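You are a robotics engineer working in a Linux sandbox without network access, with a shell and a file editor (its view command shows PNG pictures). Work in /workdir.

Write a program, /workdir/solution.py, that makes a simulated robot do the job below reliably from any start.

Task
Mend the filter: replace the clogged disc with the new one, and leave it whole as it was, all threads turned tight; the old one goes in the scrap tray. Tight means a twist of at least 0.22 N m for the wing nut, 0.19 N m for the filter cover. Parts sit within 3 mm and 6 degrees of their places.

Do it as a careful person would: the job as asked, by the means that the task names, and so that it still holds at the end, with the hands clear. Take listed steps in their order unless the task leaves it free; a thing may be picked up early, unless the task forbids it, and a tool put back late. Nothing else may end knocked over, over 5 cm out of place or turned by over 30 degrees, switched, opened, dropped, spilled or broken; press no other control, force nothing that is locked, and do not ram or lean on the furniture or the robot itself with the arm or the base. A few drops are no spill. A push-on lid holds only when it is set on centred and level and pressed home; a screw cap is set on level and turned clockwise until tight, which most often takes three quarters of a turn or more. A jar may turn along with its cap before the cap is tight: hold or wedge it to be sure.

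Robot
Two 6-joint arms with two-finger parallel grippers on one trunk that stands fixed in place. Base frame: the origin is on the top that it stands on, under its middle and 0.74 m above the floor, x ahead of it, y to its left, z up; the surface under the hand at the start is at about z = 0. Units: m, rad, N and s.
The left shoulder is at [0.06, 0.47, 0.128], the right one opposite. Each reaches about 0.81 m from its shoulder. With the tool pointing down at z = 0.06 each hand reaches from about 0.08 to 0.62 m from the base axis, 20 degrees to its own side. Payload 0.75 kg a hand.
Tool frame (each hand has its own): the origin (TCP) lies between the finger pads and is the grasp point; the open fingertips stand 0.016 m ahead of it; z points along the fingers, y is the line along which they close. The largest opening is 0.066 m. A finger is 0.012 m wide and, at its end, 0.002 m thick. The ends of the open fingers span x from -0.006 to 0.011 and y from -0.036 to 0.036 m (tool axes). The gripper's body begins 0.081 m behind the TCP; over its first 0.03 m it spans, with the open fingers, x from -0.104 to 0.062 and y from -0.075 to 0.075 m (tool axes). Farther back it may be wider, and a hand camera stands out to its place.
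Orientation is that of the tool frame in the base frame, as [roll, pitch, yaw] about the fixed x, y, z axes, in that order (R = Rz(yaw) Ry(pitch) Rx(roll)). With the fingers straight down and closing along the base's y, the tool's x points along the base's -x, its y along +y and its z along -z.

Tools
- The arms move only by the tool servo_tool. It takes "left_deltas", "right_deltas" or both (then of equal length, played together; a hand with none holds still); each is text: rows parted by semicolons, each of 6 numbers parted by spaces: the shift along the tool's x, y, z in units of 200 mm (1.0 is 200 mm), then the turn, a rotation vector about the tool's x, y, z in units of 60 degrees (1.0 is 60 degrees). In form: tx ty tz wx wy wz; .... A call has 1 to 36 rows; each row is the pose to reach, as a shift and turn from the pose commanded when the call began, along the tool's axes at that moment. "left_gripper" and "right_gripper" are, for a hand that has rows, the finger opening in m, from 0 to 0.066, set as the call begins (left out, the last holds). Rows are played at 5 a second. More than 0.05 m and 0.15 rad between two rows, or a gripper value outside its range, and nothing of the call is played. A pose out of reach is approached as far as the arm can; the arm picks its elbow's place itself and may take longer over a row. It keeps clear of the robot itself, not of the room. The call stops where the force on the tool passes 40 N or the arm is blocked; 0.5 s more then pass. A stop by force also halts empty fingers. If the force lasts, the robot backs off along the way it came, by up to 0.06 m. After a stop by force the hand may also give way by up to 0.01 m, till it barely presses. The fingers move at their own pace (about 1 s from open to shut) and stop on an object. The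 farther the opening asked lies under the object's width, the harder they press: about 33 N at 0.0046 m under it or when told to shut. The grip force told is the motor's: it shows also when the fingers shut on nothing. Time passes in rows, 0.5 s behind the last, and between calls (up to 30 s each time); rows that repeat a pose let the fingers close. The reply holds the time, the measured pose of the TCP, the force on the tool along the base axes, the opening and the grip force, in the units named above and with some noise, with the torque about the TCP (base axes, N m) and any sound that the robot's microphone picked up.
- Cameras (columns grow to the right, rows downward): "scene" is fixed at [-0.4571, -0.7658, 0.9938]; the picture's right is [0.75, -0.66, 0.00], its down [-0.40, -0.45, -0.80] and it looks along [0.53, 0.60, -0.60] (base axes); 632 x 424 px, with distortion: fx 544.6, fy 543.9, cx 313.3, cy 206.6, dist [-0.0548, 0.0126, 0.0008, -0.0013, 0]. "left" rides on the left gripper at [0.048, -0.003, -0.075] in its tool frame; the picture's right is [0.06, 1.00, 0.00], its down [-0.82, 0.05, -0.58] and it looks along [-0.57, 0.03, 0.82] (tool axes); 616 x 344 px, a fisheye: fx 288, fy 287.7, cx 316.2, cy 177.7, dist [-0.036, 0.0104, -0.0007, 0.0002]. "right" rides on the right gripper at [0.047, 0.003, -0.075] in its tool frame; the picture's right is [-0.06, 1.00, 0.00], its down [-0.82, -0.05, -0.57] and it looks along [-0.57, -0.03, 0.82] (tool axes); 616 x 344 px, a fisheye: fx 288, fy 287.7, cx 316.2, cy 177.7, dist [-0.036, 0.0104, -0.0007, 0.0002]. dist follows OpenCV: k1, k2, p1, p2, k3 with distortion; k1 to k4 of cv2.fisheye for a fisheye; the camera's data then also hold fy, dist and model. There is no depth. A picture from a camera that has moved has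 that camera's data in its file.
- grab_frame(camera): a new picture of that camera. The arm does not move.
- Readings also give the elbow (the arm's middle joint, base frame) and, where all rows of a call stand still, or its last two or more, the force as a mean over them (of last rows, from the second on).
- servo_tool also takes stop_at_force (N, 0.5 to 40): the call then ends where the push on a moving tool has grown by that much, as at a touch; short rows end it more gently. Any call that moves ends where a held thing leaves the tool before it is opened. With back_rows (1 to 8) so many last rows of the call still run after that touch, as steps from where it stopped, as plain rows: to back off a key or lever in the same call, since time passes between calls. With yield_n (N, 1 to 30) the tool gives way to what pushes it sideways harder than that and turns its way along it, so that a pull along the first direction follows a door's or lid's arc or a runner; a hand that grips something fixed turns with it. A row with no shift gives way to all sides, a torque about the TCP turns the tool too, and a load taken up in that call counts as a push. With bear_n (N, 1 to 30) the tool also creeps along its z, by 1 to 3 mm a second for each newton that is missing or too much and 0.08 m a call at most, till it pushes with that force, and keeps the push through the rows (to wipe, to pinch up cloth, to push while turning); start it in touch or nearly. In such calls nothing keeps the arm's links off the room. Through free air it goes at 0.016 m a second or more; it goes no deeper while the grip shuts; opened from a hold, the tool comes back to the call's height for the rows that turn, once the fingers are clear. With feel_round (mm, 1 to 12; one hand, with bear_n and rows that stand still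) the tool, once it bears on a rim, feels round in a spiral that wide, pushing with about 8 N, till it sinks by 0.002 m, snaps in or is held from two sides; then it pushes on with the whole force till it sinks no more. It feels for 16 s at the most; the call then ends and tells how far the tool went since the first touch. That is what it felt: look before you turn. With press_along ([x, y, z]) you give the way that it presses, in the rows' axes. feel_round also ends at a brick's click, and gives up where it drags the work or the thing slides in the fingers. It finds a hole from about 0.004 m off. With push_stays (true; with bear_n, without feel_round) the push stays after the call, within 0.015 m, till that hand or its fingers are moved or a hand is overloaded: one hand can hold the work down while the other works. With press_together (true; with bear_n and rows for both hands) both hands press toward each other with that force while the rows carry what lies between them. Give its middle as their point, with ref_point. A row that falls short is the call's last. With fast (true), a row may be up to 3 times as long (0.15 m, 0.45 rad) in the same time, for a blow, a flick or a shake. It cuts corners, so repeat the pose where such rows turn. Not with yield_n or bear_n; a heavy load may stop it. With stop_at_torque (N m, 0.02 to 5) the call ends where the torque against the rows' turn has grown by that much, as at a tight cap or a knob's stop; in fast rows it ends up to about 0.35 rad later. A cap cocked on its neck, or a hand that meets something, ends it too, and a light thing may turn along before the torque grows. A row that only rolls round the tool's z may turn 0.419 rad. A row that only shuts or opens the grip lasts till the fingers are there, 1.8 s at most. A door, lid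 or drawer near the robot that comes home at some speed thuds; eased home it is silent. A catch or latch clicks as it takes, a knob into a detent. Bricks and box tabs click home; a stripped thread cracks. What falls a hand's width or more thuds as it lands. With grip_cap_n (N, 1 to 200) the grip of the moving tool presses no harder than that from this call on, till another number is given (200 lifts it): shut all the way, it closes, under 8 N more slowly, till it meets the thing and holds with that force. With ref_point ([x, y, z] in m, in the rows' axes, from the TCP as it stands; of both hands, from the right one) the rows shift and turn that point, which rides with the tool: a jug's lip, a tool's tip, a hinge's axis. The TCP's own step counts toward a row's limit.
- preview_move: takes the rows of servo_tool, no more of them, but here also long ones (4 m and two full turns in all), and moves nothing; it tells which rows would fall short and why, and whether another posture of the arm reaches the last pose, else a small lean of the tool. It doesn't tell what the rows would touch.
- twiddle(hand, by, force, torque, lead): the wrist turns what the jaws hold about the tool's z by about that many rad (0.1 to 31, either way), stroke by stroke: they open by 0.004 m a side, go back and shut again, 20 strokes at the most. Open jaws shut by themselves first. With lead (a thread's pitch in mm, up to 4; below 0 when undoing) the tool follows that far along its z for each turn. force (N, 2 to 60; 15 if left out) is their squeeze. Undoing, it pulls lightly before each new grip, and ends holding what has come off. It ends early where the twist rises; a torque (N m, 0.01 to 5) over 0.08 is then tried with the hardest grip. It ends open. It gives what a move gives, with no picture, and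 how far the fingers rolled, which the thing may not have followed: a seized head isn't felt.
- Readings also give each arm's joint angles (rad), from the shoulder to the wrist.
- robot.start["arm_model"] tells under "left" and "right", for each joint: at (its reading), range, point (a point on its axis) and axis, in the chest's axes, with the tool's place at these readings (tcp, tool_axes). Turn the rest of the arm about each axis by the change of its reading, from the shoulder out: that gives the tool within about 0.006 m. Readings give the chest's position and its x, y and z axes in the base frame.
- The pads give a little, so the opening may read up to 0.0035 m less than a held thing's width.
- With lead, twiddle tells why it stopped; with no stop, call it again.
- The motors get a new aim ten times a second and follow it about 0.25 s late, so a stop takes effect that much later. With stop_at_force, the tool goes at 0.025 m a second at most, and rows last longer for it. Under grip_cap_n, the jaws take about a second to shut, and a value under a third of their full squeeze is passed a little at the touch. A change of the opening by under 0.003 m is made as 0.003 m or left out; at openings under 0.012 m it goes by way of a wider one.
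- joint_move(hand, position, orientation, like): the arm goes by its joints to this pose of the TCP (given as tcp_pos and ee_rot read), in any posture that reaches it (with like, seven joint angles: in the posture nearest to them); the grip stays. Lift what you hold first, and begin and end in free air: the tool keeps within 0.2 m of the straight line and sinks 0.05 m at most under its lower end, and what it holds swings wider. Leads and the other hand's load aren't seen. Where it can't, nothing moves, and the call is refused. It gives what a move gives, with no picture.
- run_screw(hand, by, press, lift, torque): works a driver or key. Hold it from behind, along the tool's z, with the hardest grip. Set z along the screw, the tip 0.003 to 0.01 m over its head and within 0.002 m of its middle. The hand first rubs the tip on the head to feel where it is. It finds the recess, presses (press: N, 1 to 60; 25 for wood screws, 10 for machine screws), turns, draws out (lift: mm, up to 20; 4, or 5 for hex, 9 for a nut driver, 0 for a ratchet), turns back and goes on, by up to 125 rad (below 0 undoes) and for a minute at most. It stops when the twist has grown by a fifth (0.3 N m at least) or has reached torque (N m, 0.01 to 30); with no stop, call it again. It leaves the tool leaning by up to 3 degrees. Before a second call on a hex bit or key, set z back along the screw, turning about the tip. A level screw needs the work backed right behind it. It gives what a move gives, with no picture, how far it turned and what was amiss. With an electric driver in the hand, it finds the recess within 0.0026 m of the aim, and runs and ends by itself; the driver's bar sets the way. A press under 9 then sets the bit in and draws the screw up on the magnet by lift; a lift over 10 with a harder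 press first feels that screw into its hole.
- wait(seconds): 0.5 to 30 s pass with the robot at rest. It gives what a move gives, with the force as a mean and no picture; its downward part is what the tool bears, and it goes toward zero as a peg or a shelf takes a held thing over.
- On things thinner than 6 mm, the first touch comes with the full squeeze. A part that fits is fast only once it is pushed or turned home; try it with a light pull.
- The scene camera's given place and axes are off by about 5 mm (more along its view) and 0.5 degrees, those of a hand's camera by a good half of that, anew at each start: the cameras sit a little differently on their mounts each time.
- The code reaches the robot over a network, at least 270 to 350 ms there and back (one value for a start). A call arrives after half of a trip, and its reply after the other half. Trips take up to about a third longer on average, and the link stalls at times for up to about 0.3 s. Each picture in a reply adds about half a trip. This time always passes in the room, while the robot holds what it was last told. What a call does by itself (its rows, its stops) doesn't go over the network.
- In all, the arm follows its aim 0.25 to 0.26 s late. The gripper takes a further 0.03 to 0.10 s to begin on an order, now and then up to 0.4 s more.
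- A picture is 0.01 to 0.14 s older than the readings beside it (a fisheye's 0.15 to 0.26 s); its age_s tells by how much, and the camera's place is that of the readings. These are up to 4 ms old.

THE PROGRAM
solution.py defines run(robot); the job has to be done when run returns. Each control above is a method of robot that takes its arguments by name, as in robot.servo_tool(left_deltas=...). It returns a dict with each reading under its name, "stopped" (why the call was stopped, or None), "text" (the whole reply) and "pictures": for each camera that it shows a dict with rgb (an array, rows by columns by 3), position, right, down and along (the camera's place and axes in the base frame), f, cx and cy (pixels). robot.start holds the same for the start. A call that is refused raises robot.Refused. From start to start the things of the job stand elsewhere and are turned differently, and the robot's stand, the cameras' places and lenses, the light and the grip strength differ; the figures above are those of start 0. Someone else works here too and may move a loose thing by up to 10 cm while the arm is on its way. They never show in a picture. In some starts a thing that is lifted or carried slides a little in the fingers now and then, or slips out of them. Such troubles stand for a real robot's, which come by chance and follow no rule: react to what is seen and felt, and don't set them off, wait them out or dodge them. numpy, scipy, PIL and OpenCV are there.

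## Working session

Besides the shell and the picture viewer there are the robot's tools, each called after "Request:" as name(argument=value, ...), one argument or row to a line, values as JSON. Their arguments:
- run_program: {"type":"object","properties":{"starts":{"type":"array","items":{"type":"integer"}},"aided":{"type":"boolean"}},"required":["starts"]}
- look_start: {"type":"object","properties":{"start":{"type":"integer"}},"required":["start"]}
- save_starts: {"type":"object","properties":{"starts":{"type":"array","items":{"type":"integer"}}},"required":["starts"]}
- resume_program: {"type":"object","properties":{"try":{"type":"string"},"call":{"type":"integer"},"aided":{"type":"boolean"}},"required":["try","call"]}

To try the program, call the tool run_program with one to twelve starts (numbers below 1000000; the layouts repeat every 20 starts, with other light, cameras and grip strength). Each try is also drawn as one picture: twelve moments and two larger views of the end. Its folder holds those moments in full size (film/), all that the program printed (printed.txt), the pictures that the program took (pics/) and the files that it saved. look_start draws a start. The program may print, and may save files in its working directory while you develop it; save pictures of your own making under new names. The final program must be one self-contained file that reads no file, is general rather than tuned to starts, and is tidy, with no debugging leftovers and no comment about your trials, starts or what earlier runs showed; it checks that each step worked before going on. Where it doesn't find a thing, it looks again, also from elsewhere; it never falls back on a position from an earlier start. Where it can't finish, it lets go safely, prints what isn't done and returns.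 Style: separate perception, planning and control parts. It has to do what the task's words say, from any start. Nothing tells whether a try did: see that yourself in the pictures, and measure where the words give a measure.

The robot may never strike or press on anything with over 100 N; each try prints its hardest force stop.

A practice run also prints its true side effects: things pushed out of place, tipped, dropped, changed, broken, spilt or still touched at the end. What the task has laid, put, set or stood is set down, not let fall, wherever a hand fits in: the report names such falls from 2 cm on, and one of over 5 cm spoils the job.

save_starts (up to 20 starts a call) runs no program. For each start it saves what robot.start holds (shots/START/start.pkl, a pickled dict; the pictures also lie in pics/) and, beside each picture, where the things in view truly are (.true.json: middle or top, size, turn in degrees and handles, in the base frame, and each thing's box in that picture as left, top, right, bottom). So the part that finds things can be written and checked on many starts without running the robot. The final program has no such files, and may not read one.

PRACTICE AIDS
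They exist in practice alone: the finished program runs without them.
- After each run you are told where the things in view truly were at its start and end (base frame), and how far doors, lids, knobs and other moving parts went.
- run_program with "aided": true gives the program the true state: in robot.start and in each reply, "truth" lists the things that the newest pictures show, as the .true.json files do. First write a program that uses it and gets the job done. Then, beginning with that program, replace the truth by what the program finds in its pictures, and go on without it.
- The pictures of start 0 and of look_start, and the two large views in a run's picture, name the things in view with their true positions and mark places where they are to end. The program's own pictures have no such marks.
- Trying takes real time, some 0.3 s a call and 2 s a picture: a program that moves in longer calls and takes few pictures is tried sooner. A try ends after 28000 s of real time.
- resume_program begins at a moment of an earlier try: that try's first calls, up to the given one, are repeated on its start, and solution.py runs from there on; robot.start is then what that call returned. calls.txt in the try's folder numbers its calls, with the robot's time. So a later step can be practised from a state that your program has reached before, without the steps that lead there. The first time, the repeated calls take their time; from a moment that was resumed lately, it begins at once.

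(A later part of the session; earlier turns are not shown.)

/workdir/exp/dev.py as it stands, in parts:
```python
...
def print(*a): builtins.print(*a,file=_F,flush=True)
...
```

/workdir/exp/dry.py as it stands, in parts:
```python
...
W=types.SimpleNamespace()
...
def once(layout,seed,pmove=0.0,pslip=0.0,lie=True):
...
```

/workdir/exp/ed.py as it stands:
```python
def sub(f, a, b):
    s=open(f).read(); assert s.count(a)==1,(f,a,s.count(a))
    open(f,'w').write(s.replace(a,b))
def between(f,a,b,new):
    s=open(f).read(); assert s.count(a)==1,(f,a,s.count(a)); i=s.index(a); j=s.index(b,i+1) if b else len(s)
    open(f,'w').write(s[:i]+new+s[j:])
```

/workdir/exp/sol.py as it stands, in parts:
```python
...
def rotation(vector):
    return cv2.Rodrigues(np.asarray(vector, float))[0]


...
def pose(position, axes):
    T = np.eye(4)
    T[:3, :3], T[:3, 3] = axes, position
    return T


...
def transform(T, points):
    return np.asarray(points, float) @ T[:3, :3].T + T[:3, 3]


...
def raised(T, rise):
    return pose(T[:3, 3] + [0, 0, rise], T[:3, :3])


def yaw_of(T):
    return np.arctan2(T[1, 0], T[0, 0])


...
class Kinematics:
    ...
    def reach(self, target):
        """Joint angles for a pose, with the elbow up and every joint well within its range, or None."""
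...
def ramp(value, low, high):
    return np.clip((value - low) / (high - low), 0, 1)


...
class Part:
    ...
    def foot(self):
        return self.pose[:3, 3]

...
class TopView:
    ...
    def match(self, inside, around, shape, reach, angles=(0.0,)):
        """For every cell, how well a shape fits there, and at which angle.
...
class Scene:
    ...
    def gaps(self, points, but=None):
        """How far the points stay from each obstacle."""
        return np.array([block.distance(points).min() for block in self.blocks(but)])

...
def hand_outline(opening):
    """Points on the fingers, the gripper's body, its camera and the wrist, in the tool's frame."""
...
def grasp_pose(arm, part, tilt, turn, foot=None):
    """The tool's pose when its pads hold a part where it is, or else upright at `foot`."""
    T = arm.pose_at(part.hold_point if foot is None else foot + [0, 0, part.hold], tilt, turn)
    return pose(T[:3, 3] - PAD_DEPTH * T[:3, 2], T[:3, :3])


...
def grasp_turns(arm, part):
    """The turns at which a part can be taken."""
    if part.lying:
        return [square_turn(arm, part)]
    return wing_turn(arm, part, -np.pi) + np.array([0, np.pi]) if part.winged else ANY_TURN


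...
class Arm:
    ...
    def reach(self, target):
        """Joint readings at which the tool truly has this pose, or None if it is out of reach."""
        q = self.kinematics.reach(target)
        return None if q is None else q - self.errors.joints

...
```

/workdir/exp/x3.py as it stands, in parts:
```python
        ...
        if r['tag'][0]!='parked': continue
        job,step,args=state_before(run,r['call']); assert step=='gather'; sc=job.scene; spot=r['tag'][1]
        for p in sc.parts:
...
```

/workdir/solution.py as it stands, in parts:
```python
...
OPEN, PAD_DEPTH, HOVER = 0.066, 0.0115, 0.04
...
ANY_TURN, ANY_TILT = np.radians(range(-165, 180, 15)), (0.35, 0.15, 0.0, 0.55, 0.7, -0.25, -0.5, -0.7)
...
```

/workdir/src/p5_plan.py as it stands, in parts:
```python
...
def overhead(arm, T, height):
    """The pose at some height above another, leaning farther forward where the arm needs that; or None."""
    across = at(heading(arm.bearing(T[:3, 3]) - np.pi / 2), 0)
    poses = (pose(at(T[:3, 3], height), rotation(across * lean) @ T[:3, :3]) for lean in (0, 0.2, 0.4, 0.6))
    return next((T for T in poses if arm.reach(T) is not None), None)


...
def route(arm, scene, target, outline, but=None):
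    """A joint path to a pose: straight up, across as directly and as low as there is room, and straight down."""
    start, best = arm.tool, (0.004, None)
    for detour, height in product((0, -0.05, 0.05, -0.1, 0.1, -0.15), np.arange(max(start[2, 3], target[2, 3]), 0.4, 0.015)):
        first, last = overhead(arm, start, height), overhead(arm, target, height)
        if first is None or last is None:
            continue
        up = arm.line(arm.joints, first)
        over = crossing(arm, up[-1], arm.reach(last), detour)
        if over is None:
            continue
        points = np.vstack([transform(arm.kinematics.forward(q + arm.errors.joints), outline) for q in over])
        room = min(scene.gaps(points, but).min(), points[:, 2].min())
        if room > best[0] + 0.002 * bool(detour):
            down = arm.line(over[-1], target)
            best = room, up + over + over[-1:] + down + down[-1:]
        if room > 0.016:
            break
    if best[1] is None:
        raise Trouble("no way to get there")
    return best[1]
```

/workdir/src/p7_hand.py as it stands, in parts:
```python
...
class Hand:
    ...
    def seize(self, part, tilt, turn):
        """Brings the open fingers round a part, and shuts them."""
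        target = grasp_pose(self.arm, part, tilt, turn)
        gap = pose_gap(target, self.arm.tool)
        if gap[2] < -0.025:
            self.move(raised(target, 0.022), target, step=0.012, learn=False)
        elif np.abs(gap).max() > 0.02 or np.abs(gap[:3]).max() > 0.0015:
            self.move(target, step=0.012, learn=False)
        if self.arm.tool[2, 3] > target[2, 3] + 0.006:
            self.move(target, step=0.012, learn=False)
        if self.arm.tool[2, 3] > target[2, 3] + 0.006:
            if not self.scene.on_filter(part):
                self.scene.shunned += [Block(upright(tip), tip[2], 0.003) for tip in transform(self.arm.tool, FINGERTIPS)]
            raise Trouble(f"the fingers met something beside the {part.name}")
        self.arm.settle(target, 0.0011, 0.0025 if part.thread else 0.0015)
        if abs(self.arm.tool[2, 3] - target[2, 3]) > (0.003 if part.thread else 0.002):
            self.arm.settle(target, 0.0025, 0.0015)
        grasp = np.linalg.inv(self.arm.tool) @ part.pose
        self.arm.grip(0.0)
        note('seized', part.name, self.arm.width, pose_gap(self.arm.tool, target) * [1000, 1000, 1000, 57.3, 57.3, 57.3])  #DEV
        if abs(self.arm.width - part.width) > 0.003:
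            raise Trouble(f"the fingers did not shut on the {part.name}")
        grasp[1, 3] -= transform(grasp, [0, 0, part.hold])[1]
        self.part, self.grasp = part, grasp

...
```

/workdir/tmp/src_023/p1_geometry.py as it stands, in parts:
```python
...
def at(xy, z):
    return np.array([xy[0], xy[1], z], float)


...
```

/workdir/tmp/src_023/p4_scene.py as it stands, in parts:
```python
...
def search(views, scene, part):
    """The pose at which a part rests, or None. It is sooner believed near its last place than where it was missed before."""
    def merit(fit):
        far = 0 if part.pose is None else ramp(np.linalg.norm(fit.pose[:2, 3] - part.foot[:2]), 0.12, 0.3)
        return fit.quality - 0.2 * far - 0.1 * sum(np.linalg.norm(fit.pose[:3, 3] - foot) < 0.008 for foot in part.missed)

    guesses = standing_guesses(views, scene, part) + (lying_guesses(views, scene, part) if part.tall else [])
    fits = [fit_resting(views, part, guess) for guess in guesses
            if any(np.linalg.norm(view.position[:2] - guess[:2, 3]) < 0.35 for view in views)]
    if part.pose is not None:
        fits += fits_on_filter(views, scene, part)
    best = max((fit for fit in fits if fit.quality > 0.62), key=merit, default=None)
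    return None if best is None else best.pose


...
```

```bash
cd /workdir/exp; sed -i "s/state_before(run,r\['call'\])/state_before(run,r['call']-1)/" x3.py; timeout 570 python3 x3.py > ../tmp/x3.txt 2>&1; cat ../tmp/x3.txt | cut -c1-200
```

```text
023_start49 3 wing nut dist 0.07 err 1.3 q [0.89] bad [] 
023_start49 3 pressure ring dist 0.09 err 1.7 q [0.92] bad [] 
023_start49 3 blue disc dist 0.12 err 1.4 q [0.9] bad [] 
023_start49 3 blue disc dist 0.11 err 1.3 q [0.96] bad [] 
023_start49 3 wing nut dist 0.01 err 1.2 q [0.91] bad [] 
023_start49 3 pressure ring dist 0.09 err 1.6 q [0.84] bad [] 
023_start49 3 blue disc dist 0.07 err 1.5 q [0.93] bad [] 
023_start49 3 yellow disc dist 0.09 err 1.7 q [0.79] bad [] 
023_start49 3 yellow disc dist 0.08 err 1.8 q [0.96] bad [] 
023_start49 3 wing nut dist 0.07 err 1.0 q [0.91] bad [] 
023_start49 3 blue disc dist 0.07 err 1.4 q [0.92] bad [] 
023_start49 3 yellow disc dist 0.08 err 1.7 q [0.91] bad [(np.float64(0.56), [572.0, 372.0, -0.0])] 
023_start49 3 yellow disc dist 0.02 err 1.5 q [0.86] bad [(np.float64(0.56), [572.0, 372.0, -0.0])] 
023_start50 3 wing nut dist 0.09 err 1.1 q [0.93] bad [] 
023_start50 3 blue disc dist 0.02 err 1.2 q [0.81] bad [] 
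023_start50 3 blue disc dist 0.09 err 1.0 q [0.84] bad [] 
023_start50 3 wing nut dist 0.12 err 1.0 q [0.91] bad [] 
023_start50 3 pressure ring dist 0.08 err 1.5 q [0.9] bad [] 
023_start50 3 yellow disc dist 0.04 err 1.7 q [0.77] bad [] 
023_start50 3 wing nut dist 0.1 err 1.5 q [0.92] bad [] 
023_start50 3 yellow disc dist 0.06 err 1.7 q [0.92] bad [] 
023_start50 3 blue disc dist 0.04 err 1.3 q [0.84] bad [] 
023_start51 3 wing nut dist 0.08 err 0.7 q [0.92] bad [] 
023_start51 3 pressure ring dist 0.1 err 0.6 q [0.91] bad [] 
023_start51 3 blue disc dist 0.1 err 0.6 q [0.92] bad [] 
023_start51 3 yellow disc dist 0.11 err 0.9 q [0.9] bad [] 
023_start51 3 wing nut dist 0.05 err 0.7 q [0.89] bad [] 
023_start51 3 pressure ring dist 0.08 err 0.6 q [0.91] bad [] 
023_start51 3 blue disc dist 0.1 err 0.6 q [0.92] bad [] 
023_start51 3 yellow disc dist 0.12 err 0.5 q [0.9] bad [] 
023_start51 3 yellow disc dist 0.11 err 0.9 q [0.92] bad [] 
023_start51 3 wing nut dist 0.12 err 0.9 q [0.97] bad [] 
023_start51 3 yellow disc dist 0.05 err 0.8 q [0.9] bad [] 
023_start52 3 wing nut dist 0.07 err 0.8 q [0.93] bad [] 
023_start52 3 blue disc dist 0.04 err 1.3 q [0.78] bad [] 
023_start52 3 yellow disc dist 0.05 err 1.4 q [0.9] bad [] 
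023_start52 3 wing nut dist 0.05 err 1.2 q [0.94] bad [(np.float64(0.66), [245.0, 51.0, 157.0]), (np.float64(0.6), [243.0, 53.0, 163.0])] 
023_start52 3 pressure ring dist 0.09 err 1.4 q [0.78] bad [] 
023_start52 3 blue disc dist 0.12 err 1.5 q [0.91] bad [] 
023_start52 3 yellow disc dist 0.07 err 1.5 q [0.91] bad [] 
023_start52 3 blue disc dist 0.05 err 1.5 q [0.86] bad [] 
023_start52 3 filter cover dist 0.09 err 0.9 q [1.] bad [] 
023_start52 3 blue disc dist 0.12 err 1.5 q [0.73] bad [] 
023_start52 3 yellow disc dist 0.09 err 1.5 q [0.84] bad [] 
023_start53 3 wing nut dist 0.07 err 1.0 q [0.92] bad [] 
023_start53 3 pressure ring dist 0.1 err 1.1 q [0.91] bad [] 
023_start53 3 blue disc dist 0.09 err 0.9 q [0.94] bad [] 
023_start53 3 blue disc dist 0.12 err 0.7 q [0.97] bad [] 
023_start53 3 wing nut dist 0.01 err 0.9 q [0.91] bad [] 
023_start53 3 pressure ring dist 0.09 err 1.2 q [0.85] bad [(np.float64(0.51), [440.0, 523.0, -0.0])] 
023_start53 3 blue disc dist 0.08 err 1.0 q [0.92] bad [] 
023_start53 3 yellow disc dist 0.1 err 0.9 q [0.92] bad [] 
023_start53 3 yellow disc dist 0.09 err 1.0 q [0.93] bad [] 
023_start53 3 wing nut dist 0.08 err 0.8 q [0.89] bad [(np.float64(0.53), [242.0, 44.0, 157.0]), (np.float64(0.51), [235.0, 44.0, 163.0])] 
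023_start53 3 pressure ring dist 0.02 err 1.1 q [0.85] bad [(np.float64(0.67), [456.0, 478.0, 0.0])] 
023_start53 3 yellow disc dist 0.08 err 0.8 q [0.98] bad [] 
023_start53 3 blue disc dist 0.11 err 0.8 q [0.96] bad [] 
023_start54 3 wing nut dist 0.07 err 0.9 q [0.88] bad [] 
023_start54 3 blue disc dist 0.11 err 0.8 q [0.95] bad [] 
023_start54 3 yellow disc dist 0.03 err 1.6 q [0.89] bad [] 
023_start54 3 blue disc dist 0.08 err 1.9 q [0.9] bad [] 
023_start54 3 wing nut dist 0.09 err 1.1 q [0.95] bad [] 
023_start54 3 pressure ring dist 0.06 err 1.8 q [0.92] bad [] 
023_start54 3 yellow disc dist 0.07 err 1.2 q [0.84] bad [] 
023_start54 3 wing nut dist 0.09 err 0.9 q [0.91] bad [] 
023_start54 3 blue disc dist 0.05 err 0.8 q [0.9] bad [] 
023_start54 3 yellow disc dist 0.06 err 1.5 q [0.89] bad [] 
023_start55 3 wing nut dist 0.07 err 0.4 q [0.95] bad [] 
023_start55 3 pressure ring dist 0.07 err 0.3 q [0.93] bad [] 
023_start55 3 blue disc dist 0.12 err 0.2 q [0.92] bad [] 
023_start55 3 yellow disc dist 0.09 err 0.1 q [0.84] bad [] 
023_start55 3 wing nut dist 0.09 err 0.5 q [0.94] bad [] 
023_start55 3 pressure ring dist 0.07 err 0.4 q [0.93] bad [] 
023_start55 3 yellow disc dist 0.07 err 0.2 q [0.84] bad [] 
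023_start55 3 wing nut dist 0.09 err 0.5 q [0.93] bad [(np.float64(0.59), [240.0, 51.0, 148.0]), (np.float64(0.62), [235.0, 44.0, 157.0]), (np.float64(0.58), [232.0, 50.0, 162.0])] 
023_start55 3 pressure ring dist 0.03 err 0.5 q [0.82] bad [] 
023_start55 3 yellow disc dist 0.07 err 0.6 q [0.94] bad [] 
023_start55 3 yellow disc dist 0.12 err 0.5 q [0.92] bad [] 
023_start56 3 wing nut dist 0.08 err 1.8 q [0.93] bad [] 
023_start56 3 blue disc dist 0.05 err 2.0 q [0.92] bad [] 
023_start56 3 yellow disc dist 0.07 err 1.0 q [0.91] bad [] 
023_start56 2 wing nut dist 0.07 err 0.8 q [0.94] bad [(np.float64(0.7), [200.0, 51.0, 158.0]), (np.float64(0.58), [194.0, 53.0, 164.0])] 
023_start56 2 pressure ring dist 0.08 err 1.3 q [0.76] bad [] 
023_start56 2 yellow disc dist 0.12 err 1.4 q [0.94] bad [] 
023_start56 2 blue disc dist 0.04 err 2.6 q [0.88] bad [] 
023_start56 3 wing nut dist 0.12 err 0.8 q [0.94] bad [] 
023_start56 3 yellow disc dist 0.06 err 0.7 q [0.9] bad [] 
023_start59 3 wing nut dist 0.08 err 0.6 q [0.94] bad [] 
023_start59 3 blue disc dist 0.08 err 1.0 q [0.92] bad [] 
023_start59 3 blue disc dist 0.01 err 0.7 q [0.85] bad [] 
023_start59 3 pressure ring dist 0.09 err 0.9 q [0.91] bad [] 
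023_start59 3 yellow disc dist 0.01 err 0.7 q [0.84] bad [] 
023_start59 3 wing nut dist 0.06 err 0.8 q [0.92] bad [] 
023_start59 3 pressure ring dist 0.04 err 0.9 q [0.92] bad [(np.float64(0.71), [423.0, 501.0, 0.0])] 
023_start59 3 blue disc dist 0.11 err 1.1 q [0.96] bad [] 
023_start59 3 yellow disc dist 0.09 err 0.8 q [0.89] bad [] 
023_start59 3 yellow disc dist 0.12 err 1.4 q [0.91] bad [] 
```

```bash
cd /workdir/exp; ./edit <<'EOF'
from ed import *
sub('p4_scene.py','''    def merit(fit):
        far = 0 if part.pose is None else ramp(np.linalg.norm(fit.pose[:2, 3] - part.foot[:2]), 0.12, 0.3)
        return fit.quality - 0.2 * far - 0.1 * sum(np.linalg.norm(fit.pose[:3, 3] - foot) < 0.008 for foot in part.missed)
''','''    def belief(fit):
        return fit.quality - 0.08 * sum(np.linalg.norm(fit.pose[:3, 3] - foot) < 0.008 for foot in part.missed)

    def merit(fit):
        return belief(fit) - (0 if part.pose is None else 0.2 * ramp(np.linalg.norm(fit.pose[:2, 3] - part.foot[:2]), 0.12, 0.3))
''')
sub('p4_scene.py','if fit.quality > 0.62), key=merit','if belief(fit) > 0.62), key=merit')
sub('p7_hand.py','''        if abs(self.arm.width - part.width) > 0.003:
''','''        if abs(self.arm.width - part.width) > 0.003:
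            part.missed.append(part.foot)
''')
EOF
grep -c . ../tmp/d0.txt; grep -v "events \[\]" ../tmp/d0.txt | sed "s/'Trouble: /'/g" | cut -c1-700
```

```text
16
5 1 FAIL 450 1 s 2 events ['slip filter cover [ 0.24 -0.    0.06] ', 'the filter cover slipped out of the fingers.', 'slip filter cover [0.36 0.15 0.03] lying', 'the filter cover slipped out of the fingers.', 'no way to get there.', 'no way to get there.', 'no way to get there.', 'no way to get there.', 'no way to get there.', 'no way to get there.', 'STOPPED too many troubles in one step', 'no way to get there.', 'no way to get there.', 'no way to get there.', 'no way to get there.', 'no way to get there.', 'no way to get there.', 'no way to get there.', 'no way to get there.', 'STOPPED too many troubles in one step']
```

```bash
cd /workdir/exp; pkill -f dry.py; ./edit <<'EOF'
from ed import *
sub('p5_plan.py','''    """The pose at some height above another, leaning farther forward where the arm needs that; or None."""''','''    """A pose raised to at least some height, leaning farther forward where the arm needs that; or None."""''')
sub('p5_plan.py','pose(at(T[:3, 3], height), rotation(across','pose(at(T[:3, 3], max(height, T[2, 3])), rotation(across')
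sub('p5_plan.py','''    for detour, height in product((0, -0.05, 0.05, -0.1, 0.1, -0.15), np.arange(max(start[2, 3], target[2, 3]), 0.4, 0.015)):
''','''    heights = np.arange(min(max(start[2, 3], target[2, 3]), 0.35), 0.4, 0.015)
    for detour, height in product((0, -0.05, 0.05, -0.1, 0.1, -0.15), heights):
''')
EOF
nohup python3 dry.py 0.25 0.04 'range(1,9)' 'range(1,20,2)' > ../tmp/d1.txt 2>&1 &
nohup python3 dry.py 0.25 0.04 'range(1,9)' 'range(0,20,2)' > ../tmp/d0.txt 2>&1 &
sleep 570; cat ../tmp/d0.txt ../tmp/d1.txt | wc -l; grep -hv "events \[\]" ../tmp/d0.txt ../tmp/d1.txt | sed "s/'Trouble: /'/g" | cut -c1-900
```

```text
19
4 1 FAIL 1984 34 s 3 events ['slip blue disc [0.07 0.05 0.  ] ', 'the blue disc slipped out of the fingers.', 'slip new disc [0.14 0.05 0.07] ', 'the new disc slipped out of the fingers.', 'moved blue disc [0.05 0.12]', 'the blue disc is not where it should be.', 'the blue disc is out of reach.', 'the blue disc is out of reach.', 'the blue disc is out of reach.', 'the blue disc is out of reach.', 'the blue disc is out of reach.', 'the blue disc is out of reach.', 'the blue disc is out of reach.', 'the blue disc is out of reach.', 'STOPPED too many troubles in one step']
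7 1 FAIL 3950 190 s 8 events ['slip wing nut [0.16 0.22 0.  ] ', 'the wing nut slipped out of the fingers.', 'slip blue disc [0.05 0.27 0.  ] ', 'the blue disc slipped out of the fingers.', 'slip clogged disc [0.11 0.04 0.  ] ', 'the clogged disc slipped out of the fingers.', 'slip clogged disc [-0.03  0.27  0.  ] ', 'the clogged disc slipped out of the fingers.', 'moved clogged disc [-0.07  0.28]', 'the clogged disc is not where it should be.', 'moved clogged disc [-0.06  0.22]', 'the clogged disc is not where it should be.', 'the clogged disc is out of reach.', 'moved clogged disc [-0.06  0.24]', 'the clogged disc is not where it should be.', 'the clogged disc is out of reach.', 'moved clogged disc [-0.07  0.29]', 'the clogged disc is not where it should be.', 'STOPPED too many troubles in one step']
11 1 FAIL 2757 48 s 8 events ['the wing nut slipped out of the fingers.', 'moved new disc [ 0.12 -0.07]', 'the new disc is not where it should be.', 'moved new disc [ 0.03 -0.09]', 'the new disc is not where it should be.', 'moved new disc [ 0.06 -0.09]', 'the new disc is not where it should be.', 'slip new disc [0.25 0.05 0.07] ', 'the new disc slipped out of the fingers.', 'slip blue disc [0.25 0.05 0.11] ', 'the blue disc slipped out of the fingers.', 'slip blue disc [0.25 0.05 0.12] ', 'the blue disc slipped out of the fingers.', 'moved pressure ring [0.26 0.24]', 'the pressure ring is not where it should be.', 'the wing nut is out of reach.', 'the wing nut is out of reach.', 'the wing nut is out of reach.', 'the wing nut is out of reach.', 'the wing nut is out of reach.', 'the wing nut is out of reach.', 'the wing nut is out of reach.', 'the wing nut is out of reach.', 'STOPPED too 
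```

```bash
cd /workdir; cat src/p2_calibration.py
```

```text
# ----------------------------------------------------------------------------
# Perception: calibration of the arms against the grain of the bench
# ----------------------------------------------------------------------------

def bench_grid(step, level=0.0):
    """The middles of the square cells that cover the bench."""
    x, y = np.meshgrid(*(np.arange(low + step / 2, high, step) for low, high in (BENCH_X, BENCH_Y)), indexing="ij")
    return np.stack([x, y, 0 * x + level], -1)


def refined(coarse, factor):
    return cv2.resize(coarse.astype(np.float32), None, fx=factor, fy=factor, interpolation=cv2.INTER_LINEAR)


def bench_texture(view, board):
    """The bench's grain as seen from straight above, in cells of a millimetre, and where that is valid."""
    grid = bench_grid(0.005)
    rays, height = grid - view.position, view.position[2]
    usable = (rays ** 2).sum(-1) < 0.003 * height * view.focal[0]
    if board is not None:
        usable &= np.minimum(board.distance(grid), board.distance(grid - rays * BOARD_TOP / height)) > 0.015
    wood = cv2.morphologyEx(cv2.medianBlur(Colours(view.tints).wood.astype(np.uint8), 3), cv2.MORPH_CLOSE, np.ones((4, 4)))
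    pixels = refined(view.project(grid), 5)
    valid = (view.sample(cv2.erode(wood, np.ones((7, 7)), borderValue=0), pixels) > 0) & (refined(usable, 5) > 0.5)
    gray = view.sample(np.log(view.rgb[..., :2].mean(2, dtype=np.float32) + 8), pixels)
    weight = valid.astype(np.float32)

    def blur(sigma):
        return cv2.GaussianBlur(gray * weight, (0, 0), sigma) / (cv2.GaussianBlur(weight, (0, 0), sigma) + 1e-6)

    return np.round(127 * np.tanh((blur(1) - blur(5)) * weight / 0.03)).astype(np.int8), valid


def match_textures(first, second, reach, half=20):
    """Patches of one top view found in another: cell, shift in cells, weight matrix."""
    shared = cv2.boxFilter((first[1] & second[1]).view(np.uint8), cv2.CV_32F, (2 * half + 1, 2 * half + 1))
    margin, stride = half + reach, 40 if reach > 8 else 28
    cells = np.argwhere(shared[margin:-margin:stride, margin:-margin:stride] > 0.8) * stride + margin
    for i, j in cells:
        area, patch = (texture[i - size:i + size + 1, j - size:j + size + 1].astype(np.float32)
                       for texture, size in ((second[0], margin), (first[0], half)))
        score = cv2.matchTemplate(area, patch, cv2.TM_CCOEFF_NORMED)
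        a, b = np.unravel_index(score.argmax(), score.shape)
        if score[a, b] < 0.5 or not (0 < a < 2 * reach and 0 < b < 2 * reach):
            continue
        s = score[a - 1:a + 2, b - 1:b + 2].astype(float)
        twist = (s[0, 2] + s[2, 0] - s[0, 0] - s[2, 2]) / 4
        curve = np.array([[2 * s[1, 1] - s[0, 1] - s[2, 1], twist], [twist, 2 * s[1, 1] - s[1, 0] - s[1, 2]]])
        sharpness, directions = np.linalg.eigh(curve)
        if sharpness[0] > 1e-4:
            fine = np.linalg.solve(curve, [(s[2, 1] - s[0, 1]) / 2, (s[1, 2] - s[1, 0]) / 2])
            if np.abs(fine).max() < 1:
                yield (i, j), fine + [a - reach, b - reach], (directions * np.sqrt(sharpness / (1.05 - s[1, 1]))).T


def fingertip_pixels(views):
    """The foremost corners of the two open fingers: they stay dark while the room goes by."""
    gray = np.percentile([v.rgb.max(2) for v in views], 70, axis=0).astype(np.float32)
    corners = []
    nominal = transform(np.linalg.inv(views[0].read_pose) @ views[0].tool_read, FINGERTIPS)
    for side, expected in zip((-1, 1), views[0].pixels(nominal)):
        left, top = np.maximum(np.round(expected).astype(int) - 45, 0)
        patch = cv2.resize(gray[top:top + 90, left:left + 90], None, fx=4, fy=4, interpolation=cv2.INTER_LINEAR)
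        labels, count = ndimage.label(patch < np.percentile(patch, [8, 70]).mean())
        if count == 0:
            return None
        finger = labels == 1 + np.argmax(np.bincount(labels.ravel())[1:])
        rows, cols = np.nonzero(finger & ~ndimage.binary_erosion(finger, border_value=1))
        outline = (np.c_[cols, rows] + 0.5) / 4 - 0.5 + [left, top]
        tip = outline[np.argmin(outline[:, 1] + 0.4 * side * outline[:, 0])]
        offset = outline - tip
        distance = np.linalg.norm(offset, axis=1)
        outward = side * offset[:, 0] > offset[:, 1]
        edges = [outline[(distance > 6) & (distance < 30) & outward], outline[(distance > 3) & (distance < 17) & ~outward]]
        if min(map(len, edges)) < 20:
            return None
        normals = np.array([np.linalg.svd(e - e.mean(0), full_matrices=False)[2][1] for e in edges])
        corners.append(np.linalg.solve(normals, [n @ e.mean(0) for n, e in zip(normals, edges)]))
        if np.linalg.norm(corners[-1] - tip) > 6:
            return None
    return np.array(corners)


class ArmErrors:
    """What an arm's readings miss: a zero offset for each joint, and the seat of its camera."""

    SPREAD = np.r_[0.02, 0.008, 0.008, 0.06, 0.04, 0.06, [0.004] * 3, [0.006] * 3]

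    def __init__(self, kinematics):
        self.kinematics = kinematics
        self.values = np.zeros(12)

    @property
    def joints(self):
        return self.values[:6]

    def seat(self):
        return pose(self.values[6:9], rotation(self.values[9:]))

    def place(self, view):
        """Gives a view its true pose; returns how that pose depends on the twelve values."""
        tool = self.kinematics.forward(view.joints + self.joints)
        correction = tool @ np.linalg.inv(self.kinematics.forward(view.joints))
        view.pose = correction @ view.read_pose @ self.seat()
        view.tool = correction @ view.tool_read
        slope = np.zeros((6, 12))
        slope[:, :6] = self.kinematics.jacobian(view.joints + self.joints, view.position)[1]
        slope[:3, 6:9] = slope[3:, 9:] = view.pose[:3, :3]
        return slope


def bench_points(views, slopes, index, rays):
    """Where camera rays meet the bench, and how that moves with the arms' errors."""
    poses = np.array([v.pose for v in views])[index]
    rays = np.einsum("nij,nj->ni", poses[:, :3, :3], rays)
    reach = rays * -poses[:, 2:3, 3] / rays[:, 2:]
    flatten = np.zeros((len(index), 2, 3))
    flatten[:, :, :2], flatten[:, :, 2] = np.eye(2), -rays[:, :2] / rays[:, 2:]
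    swing = np.cross(np.eye(3), reach[:, None]).transpose(0, 2, 1)
    return (poses[:, :3, 3] + reach)[:, :2], np.concatenate([flatten, flatten @ swing], 2) @ slopes[index]


def calibrate(errors, views, board, reaches):
    """Fits the errors of the arms so that all views agree on the bench and on the fingertips.

    Returns the median disagreement in m, or None if the views have too little in common."""
    step, hands = 0.001, list(errors)
    corner = np.array([BENCH_X[0], BENCH_Y[0]]) + step / 2
    prior = np.tile(ArmErrors.SPREAD ** -2.0, len(hands))
    own = {hand: [v for v in views if v.hand == hand] for hand in hands}
    tips = {hand: fingertip_pixels(own[hand]) for hand in hands if len(own[hand]) > 2}

    def place_all():
        slopes = np.zeros((len(views), 6, len(prior)))
        for n, view in enumerate(views):
            first = 12 * hands.index(view.hand)
            slopes[n, :, first:first + 12] = errors[view.hand].place(view)
        return slopes

    def tip_terms(hand):
        view = own[hand][0]
        local = np.mean([transform(np.linalg.inv(v.pose) @ v.tool, FINGERTIPS) for v in own[hand]], 0)
        moves = np.concatenate([np.tile(np.eye(3), (2, 1, 1)), np.cross(np.eye(3), local[:, None])], 1)
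        slope = np.zeros((4, len(prior)))
        first = 12 * hands.index(hand) + 6
        change = view.pixels(local[:, None] - 1e-5 * moves) - view.pixels(local)[:, None]
        slope[:, first:first + 6] = change.transpose(0, 2, 1).reshape(4, 6) / 1e-5
        return (view.pixels(local) - tips[hand]).ravel(), slope

    for reach in reaches:
        place_all()
        textures = [bench_texture(view, board) for view in views]
        matches = []
        for i, one in enumerate(views):
            for j, other in enumerate(views[:i]):
                for cell, shift, weight in match_textures(textures[i], textures[j], reach):
                    here, there = (at(corner + step * np.add(cell, offset), 0) for offset in (0, shift))
                    matches.append((i, j, (here - one.position) @ one.pose[:3, :3],
                                    (there - other.position) @ other.pose[:3, :3], weight))
        if len(matches) < 150:
            return None
        first, second, first_rays, second_rays, weights = map(np.array, zip(*matches))
        for round_ in range(12):
            slopes = place_all()
            a, slope_a = bench_points(views, slopes, first, first_rays)
            b, slope_b = bench_points(views, slopes, second, second_rays)
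            scale = max(0.4, 0.3 * reach * 0.7 ** round_) * step
            miss = np.einsum("nij,nj->ni", weights, a - b) / scale
            trust = 0.2 / np.sqrt(1 + (miss ** 2).sum(1))
            rows = [(weights @ (slope_a - slope_b) * (trust / scale)[:, None, None]).reshape(-1, len(prior))]
            misses = [(miss * trust[:, None]).ravel()]
            for hand in tips:
                if tips[hand] is not None:
                    tip_miss, tip_slope = tip_terms(hand)
                    rows.append(tip_slope)
                    misses.append(tip_miss)
            A, values = np.vstack(rows), np.concatenate([errors[hand].values for hand in hands])
            values -= np.linalg.solve(A.T @ A + np.diag(prior), A.T @ np.concatenate(misses) + prior * values)
            for n, hand in enumerate(hands):
                errors[hand].values = values[12 * n:12 * n + 12]
    place_all()
    return float(np.median(np.linalg.norm(a - b, axis=1)))
```

```bash
cd /workdir/exp; grep -h "^11 1" ../tmp/d1.txt | sed "s/'Trouble: /'/g" | cut -c1-1500; cat > x4.py <<'EOF'
from dry import *
ok=once(11,1,0.25,0.04); print(ok); print('\n'.join(W.log[:12]))
job=W.job; sc=job.scene; n=job.nut
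print(n.foot,np.degrees(yaw_of(n.pose)),job.cover.foot,sc.axis,np.degrees(yaw_of(sc.filter)))
for h in job.hands:
  for tilt in ANY_TILT:
    for t in grasp_turns(h.arm,n):
        T=grasp_pose(h.arm,n,tilt,t); P=transform(T,hand_outline(OPEN)); g=sc.gaps(P,but=n)
        print(h.arm.hand,tilt,round(t,2),round(g.min()*1000,1),g.argmin(),round(P[:,2].min()*1000,1),h.arm.reach(T) is not None,h.arm.reach(raised(T,0.04)) is not None)
EOF
timeout 500 python3 x4.py
```

```text
11 1 FAIL 2757 48 s 8 events ['the wing nut slipped out of the fingers.', 'moved new disc [ 0.12 -0.07]', 'the new disc is not where it should be.', 'moved new disc [ 0.03 -0.09]', 'the new disc is not where it should be.', 'moved new disc [ 0.06 -0.09]', 'the new disc is not where it should be.', 'slip new disc [0.25 0.05 0.07] ', 'the new disc slipped out of the fingers.', 'slip blue disc [0.25 0.05 0.11] ', 'the blue disc slipped out of the fingers.', 'slip blue disc [0.25 0.05 0.12] ', 'the blue disc slipped out of the fingers.', 'moved pressure ring [0.26 0.24]', 'the pressure ring is not where it should be.', 'the wing nut is out of reach.', 'the wing nut is out of reach.', 'the wing nut is out of reach.', 'the wing nut is out of reach.', 'the wing nut is out of reach.', 'the wing nut is out of reach.', 'the wing nut is out of reach.', 'the wing nut is out of reach.', 'STOPPED too many troubles in one step']
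False
slip wing nut [0.32 0.12 0.  ] 
Trouble: the wing nut slipped out of the fingers.
moved new disc [ 0.12 -0.07]
Trouble: the new disc is not where it should be.
moved new disc [ 0.03 -0.09]
Trouble: the new disc is not where it should be.
moved new disc [ 0.06 -0.09]
Trouble: the new disc is not where it should be.
slip new disc [0.25 0.05 0.07] 
Trouble: the new disc slipped out of the fingers.
slip blue disc [0.25 0.05 0.11] 
Trouble: the blue disc slipped out of the fingers.
[0.32 0.12 0.  ] -18.710157475216196 [0.33 0.44 0.  ] [0.25 0.05] 90.0
left 0.35 -0.95 -2.9 18 4.7 True True
left 0.35 2.19 -18.7 18 4.7 True True
left 0.15 -0.95 -19.2 18 6.2 True True
left 0.15 2.19 -15.1 18 6.2 True True
left 0.0 -0.95 -17.1 18 7.5 True True
left 0.0 2.19 -2.5 10 7.5 True True
left 0.55 -0.95 0.0 8 3.5 True True
left 0.55 2.19 -17.9 18 3.5 True True
left 0.7 -0.95 0.0 8 2.8 True True
left 0.7 2.19 -19.2 18 2.8 True True
left -0.25 -0.95 -19.1 18 6.4 True True
left -0.25 2.19 0.0 9 6.4 True True
left -0.5 -0.95 -18.8 18 5.7 True True
left -0.5 2.19 0.0 8 5.7 True True
left -0.7 -0.95 -19.3 18 5.3 True True
left -0.7 2.19 0.0 8 5.3 True True
right 0.35 -3.06 -2.9 18 4.7 False False
right 0.35 0.09 -18.7 18 4.7 True True
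right 0.15 -3.06 -19.2 18 6.2 False False
right 0.15 0.09 -15.1 18 6.2 False False
right 0.0 -3.06 -17.1 18 7.5 False False
right 0.0 0.09 -2.5 10 7.5 False False
right 0.55 -3.06 0.0 8 3.5 False False
right 0.55 0.09 -17.9 18 3.5 True True
right 0.7 -3.06 0.0 8 2.8 False False
right 0.7 0.09 -19.2 18 2.8 True True
right -0.25 -3.06 -19.1 18 6.4 False False
right -0.25 0.09 0.0 9 6.4 False False
right -0.5 -3.06 -18.8 18 5.7 False False
right -0.5 0.09 0.0 8 5.7 False False
right -0.7 -3.06 -19.3 18 5.3 True True
right -0.7 0.09 0.0 8 5.3 False False
```

```bash
cd /workdir/exp; sleep 575; cat ../tmp/d0.txt ../tmp/d1.txt | wc -l
```

```text
41
```

```bash
cd /workdir/exp; sleep 575; cat ../tmp/d0.txt ../tmp/d1.txt | wc -l
```

```text
59
```

```bash
cd /workdir/exp; sleep 575; cat ../tmp/d0.txt ../tmp/d1.txt | wc -l; cat > sumd.py <<'EOF'
import sys,re,itertools
for f in sys.argv[1:]:
    for l in open(f):
        if 'events []' in l: continue
        m=re.match(r'(.*events) (\[.*\])',l)
        if not m: print(l[:200].rstrip()); continue
        ev=[e.replace('Trouble: ','').replace('the ','') for e in eval(m[2]) if 'slipped out' not in e and 'should be' not in e]
        ev=[k+(f' x{n}' if (n:=len(list(g)))>1 else '') for k,g in itertools.groupby(ev)]
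        print(m[1],'|'.join(ev[-7:]))
EOF
python3 sumd.py ../tmp/d0.txt ../tmp/d1.txt
```

```text
71
4 1 FAIL 1984 34 s 3 events slip blue disc [0.07 0.05 0.  ] |slip new disc [0.14 0.05 0.07] |moved blue disc [0.05 0.12]|blue disc is out of reach. x8|STOPPED too many troubles in one step
7 1 FAIL 3950 190 s 8 events moved clogged disc [-0.07  0.28]|moved clogged disc [-0.06  0.22]|clogged disc is out of reach.|moved clogged disc [-0.06  0.24]|clogged disc is out of reach.|moved clogged disc [-0.07  0.29]|STOPPED too many troubles in one step
11 1 FAIL 2757 48 s 8 events moved new disc [ 0.06 -0.09]|slip new disc [0.25 0.05 0.07] |slip blue disc [0.25 0.05 0.11] |slip blue disc [0.25 0.05 0.12] |moved pressure ring [0.26 0.24]|wing nut is out of reach. x8|STOPPED too many troubles in one step
5 3 FAIL 2417 56 s 6 events moved tray [ 0.26 -0.18]|slip wing nut [0.2  0.06 0.01] |slip blue disc [ 0.2  -0.07  0.01] |slip blue disc [0.14 0.   0.  ]  x2|moved pressure ring [0.21 0.21]|wing nut is out of reach. x8|STOPPED too many troubles in one step
13 3 FAIL 1993 55 s 3 events slip wing nut [0.19 0.12 0.01] |slip blue disc [0.28 0.28 0.  ] |slip blue disc [0.24 0.05 0.11] |wing nut is out of reach. x8|STOPPED too many troubles in one step
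19 3 FAIL 1814 179 s 7 events slip new disc [0.29 0.05 0.07] |moved blue disc [0.38 0.36]|moved filter cover [0.3  0.48]|moved filter cover [0.3  0.44]|moved filter cover [0.27 0.41]|moved filter cover [0.24 0.37]|STOPPED too many troubles in one step
7 4 FAIL 1486 35 s 2 events slip blue disc [0.25 0.21 0.  ] |slip clogged disc [0.26 0.01 0.  ] |clogged disc is out of reach. x7|STOPPED too many troubles in one step
```

```bash
cd /workdir/runs; for f in 0*/trace.txt; do grep -B4 "TROUBLE.*slipped" $f | grep -E "slipped|left the|stopped|fell|drop" | sed "s|^|$f |" | cut -c1-260; done | head -70
```

```text
015_start10/trace.txt   #110 servo l n=10  t=258.8 p=[238.3  48.8 265.6] F=[-1.7, 4.6, -3.2] Mz=0.0 w=0.0 q6=0.017 stopped in row 5 (left hand): the held thing left the tool; the commanded pose is now the measured one
015_start10/trace.txt TROUBLE the filter cover slipped out of the fingers
015_start2/trace.txt   #301 servo l n=8  t=609.6 p=[238.4  56.1 165.1] F=[-0.4, 1.4, 1.1] Mz=0.01 w=0.0092 q6=-0.056 stops so far: 1, the hardest at 60 N stopped in row 5 (left hand): the held thing left the tool; the commanded pose is now the measured one
015_start2/trace.txt TROUBLE the yellow disc slipped out of the fingers
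015_start3/trace.txt   #122 servo l n=15  t=290.6 p=[280.5  -6.8 213.4] F=[-1.3, 4.0, -1.7] Mz=0.05 w=0.0285 q6=1.998 stops so far: 1, the hardest at 40 N stopped in row 15 (left hand): the force on the tool passed its limit at 40 N (the readings are from afte
015_start3/trace.txt TROUBLE the filter cover slipped out of the fingers
016_start9/trace.txt   #503 servo l n=4  t=1060.7 p=[244.4 337.3 186. ] F=[0.4, -0.1, 0.2] Mz=0.0 w=0.0 q6=-0.033 stopped in row 4 (left hand): the held thing left the tool; the commanded pose is now the measured one
016_start9/trace.txt TROUBLE the filter cover slipped out of the fingers
017_start17/trace.txt   #108 servo l n=9  t=264.1 p=[236.7  56.6 269.4] F=[-1.4, 3.5, -2.6] Mz=-0.02 w=0.0 q6=0.049 stopped in row 4 (left hand): the held thing left the tool; the commanded pose is now the measured one
017_start17/trace.txt TROUBLE the filter cover slipped out of the fingers
017_start24/trace.txt   #186 servo l n=3  t=420.7 p=[132.3  46.1 205.1] F=[0.5, 0.1, -0.5] Mz=0.02 w=0.0 q6=1.613 stopped in row 3 (left hand): the held thing left the tool; the commanded pose is now the measured one
017_start24/trace.txt TROUBLE the wing nut slipped out of the fingers
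017_start24/trace.txt   #629 servo l n=3  t=1291.9 p=[125.5  44.3 202. ] F=[-0.5, -0.8, -0.4] Mz=-0.03 w=0.0 q6=1.609 stopped in row 3 (left hand): the held thing left the tool; the commanded pose is now the measured one
017_start24/trace.txt TROUBLE the wing nut slipped out of the fingers
017_start33/trace.txt   #109 servo l n=9  t=263.5 p=[243.4  56.3 266.8] F=[0.0, 1.1, -1.4] Mz=0.01 w=0.0 q6=0.091 stopped in row 4 (left hand): the held thing left the tool; the commanded pose is now the measured one
017_start33/trace.txt TROUBLE the filter cover slipped out of the fingers
020_start48/trace.txt   #547 servo l n=3  t=1112.7 p=[289.3 430.7 182.9] F=[0.9, -0.6, 1.7] Mz=0.02 w=0.0 q6=0.052 stopped in row 3 (left hand): the held thing left the tool; the commanded pose is now the measured one
020_start48/trace.txt TROUBLE the filter cover slipped out of the fingers
020_start48/trace.txt   #567 servo l n=4  t=1151.8 p=[289.9 429.2 182.3] F=[1.4, -0.8, 0.7] Mz=-0.03 w=0.0 q6=0.066 stopped in row 4 (left hand): the held thing left the tool; the commanded pose is now the measured one
020_start48/trace.txt TROUBLE the filter cover slipped out of the fingers
021_start48/trace.txt   #153 servo l n=36  t=354.5 p=[253.3 293.1 147.6] F=[0.2, -0.6, 0.8] Mz=-0.02 w=0.0 q6=-0.63 stopped in row 5 (left hand): the held thing left the tool; the commanded pose is now the measured one
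021_start48/trace.txt TROUBLE the filter cover slipped out of the fingers
023_start49/trace.txt   #108 servo l n=10  t=262.8 p=[236.2  52.6 274.1] F=[-0.8, 2.1, -1.2] Mz=0.0 w=0.0 q6=-0.033 stopped in row 6 (left hand): the held thing left the tool; the commanded pose is now the measured one
023_start49/trace.txt TROUBLE the filter cover slipped out of the fingers
023_start49/trace.txt   #129 servo l n=36  t=311.8 p=[258.3  61.7 211.5] F=[1.3, -0.5, 2.5] Mz=0.02 w=0.0 q6=-1.077 stopped in row 12 (left hand): the held thing left the tool; the commanded pose is now the measured one
023_start49/trace.txt TROUBLE the filter cover slipped out of the fingers
023_start49/trace.txt   #163 servo l n=10  t=383.4 p=[234.3  53.7 278.2] F=[-0.1, 2.0, -2.4] Mz=0.02 w=0.0 q6=-0.038 stopped in row 6 (left hand): the held thing left the tool; the commanded pose is now the measured one
023_start49/trace.txt TROUBLE the filter cover slipped out of the fingers
```

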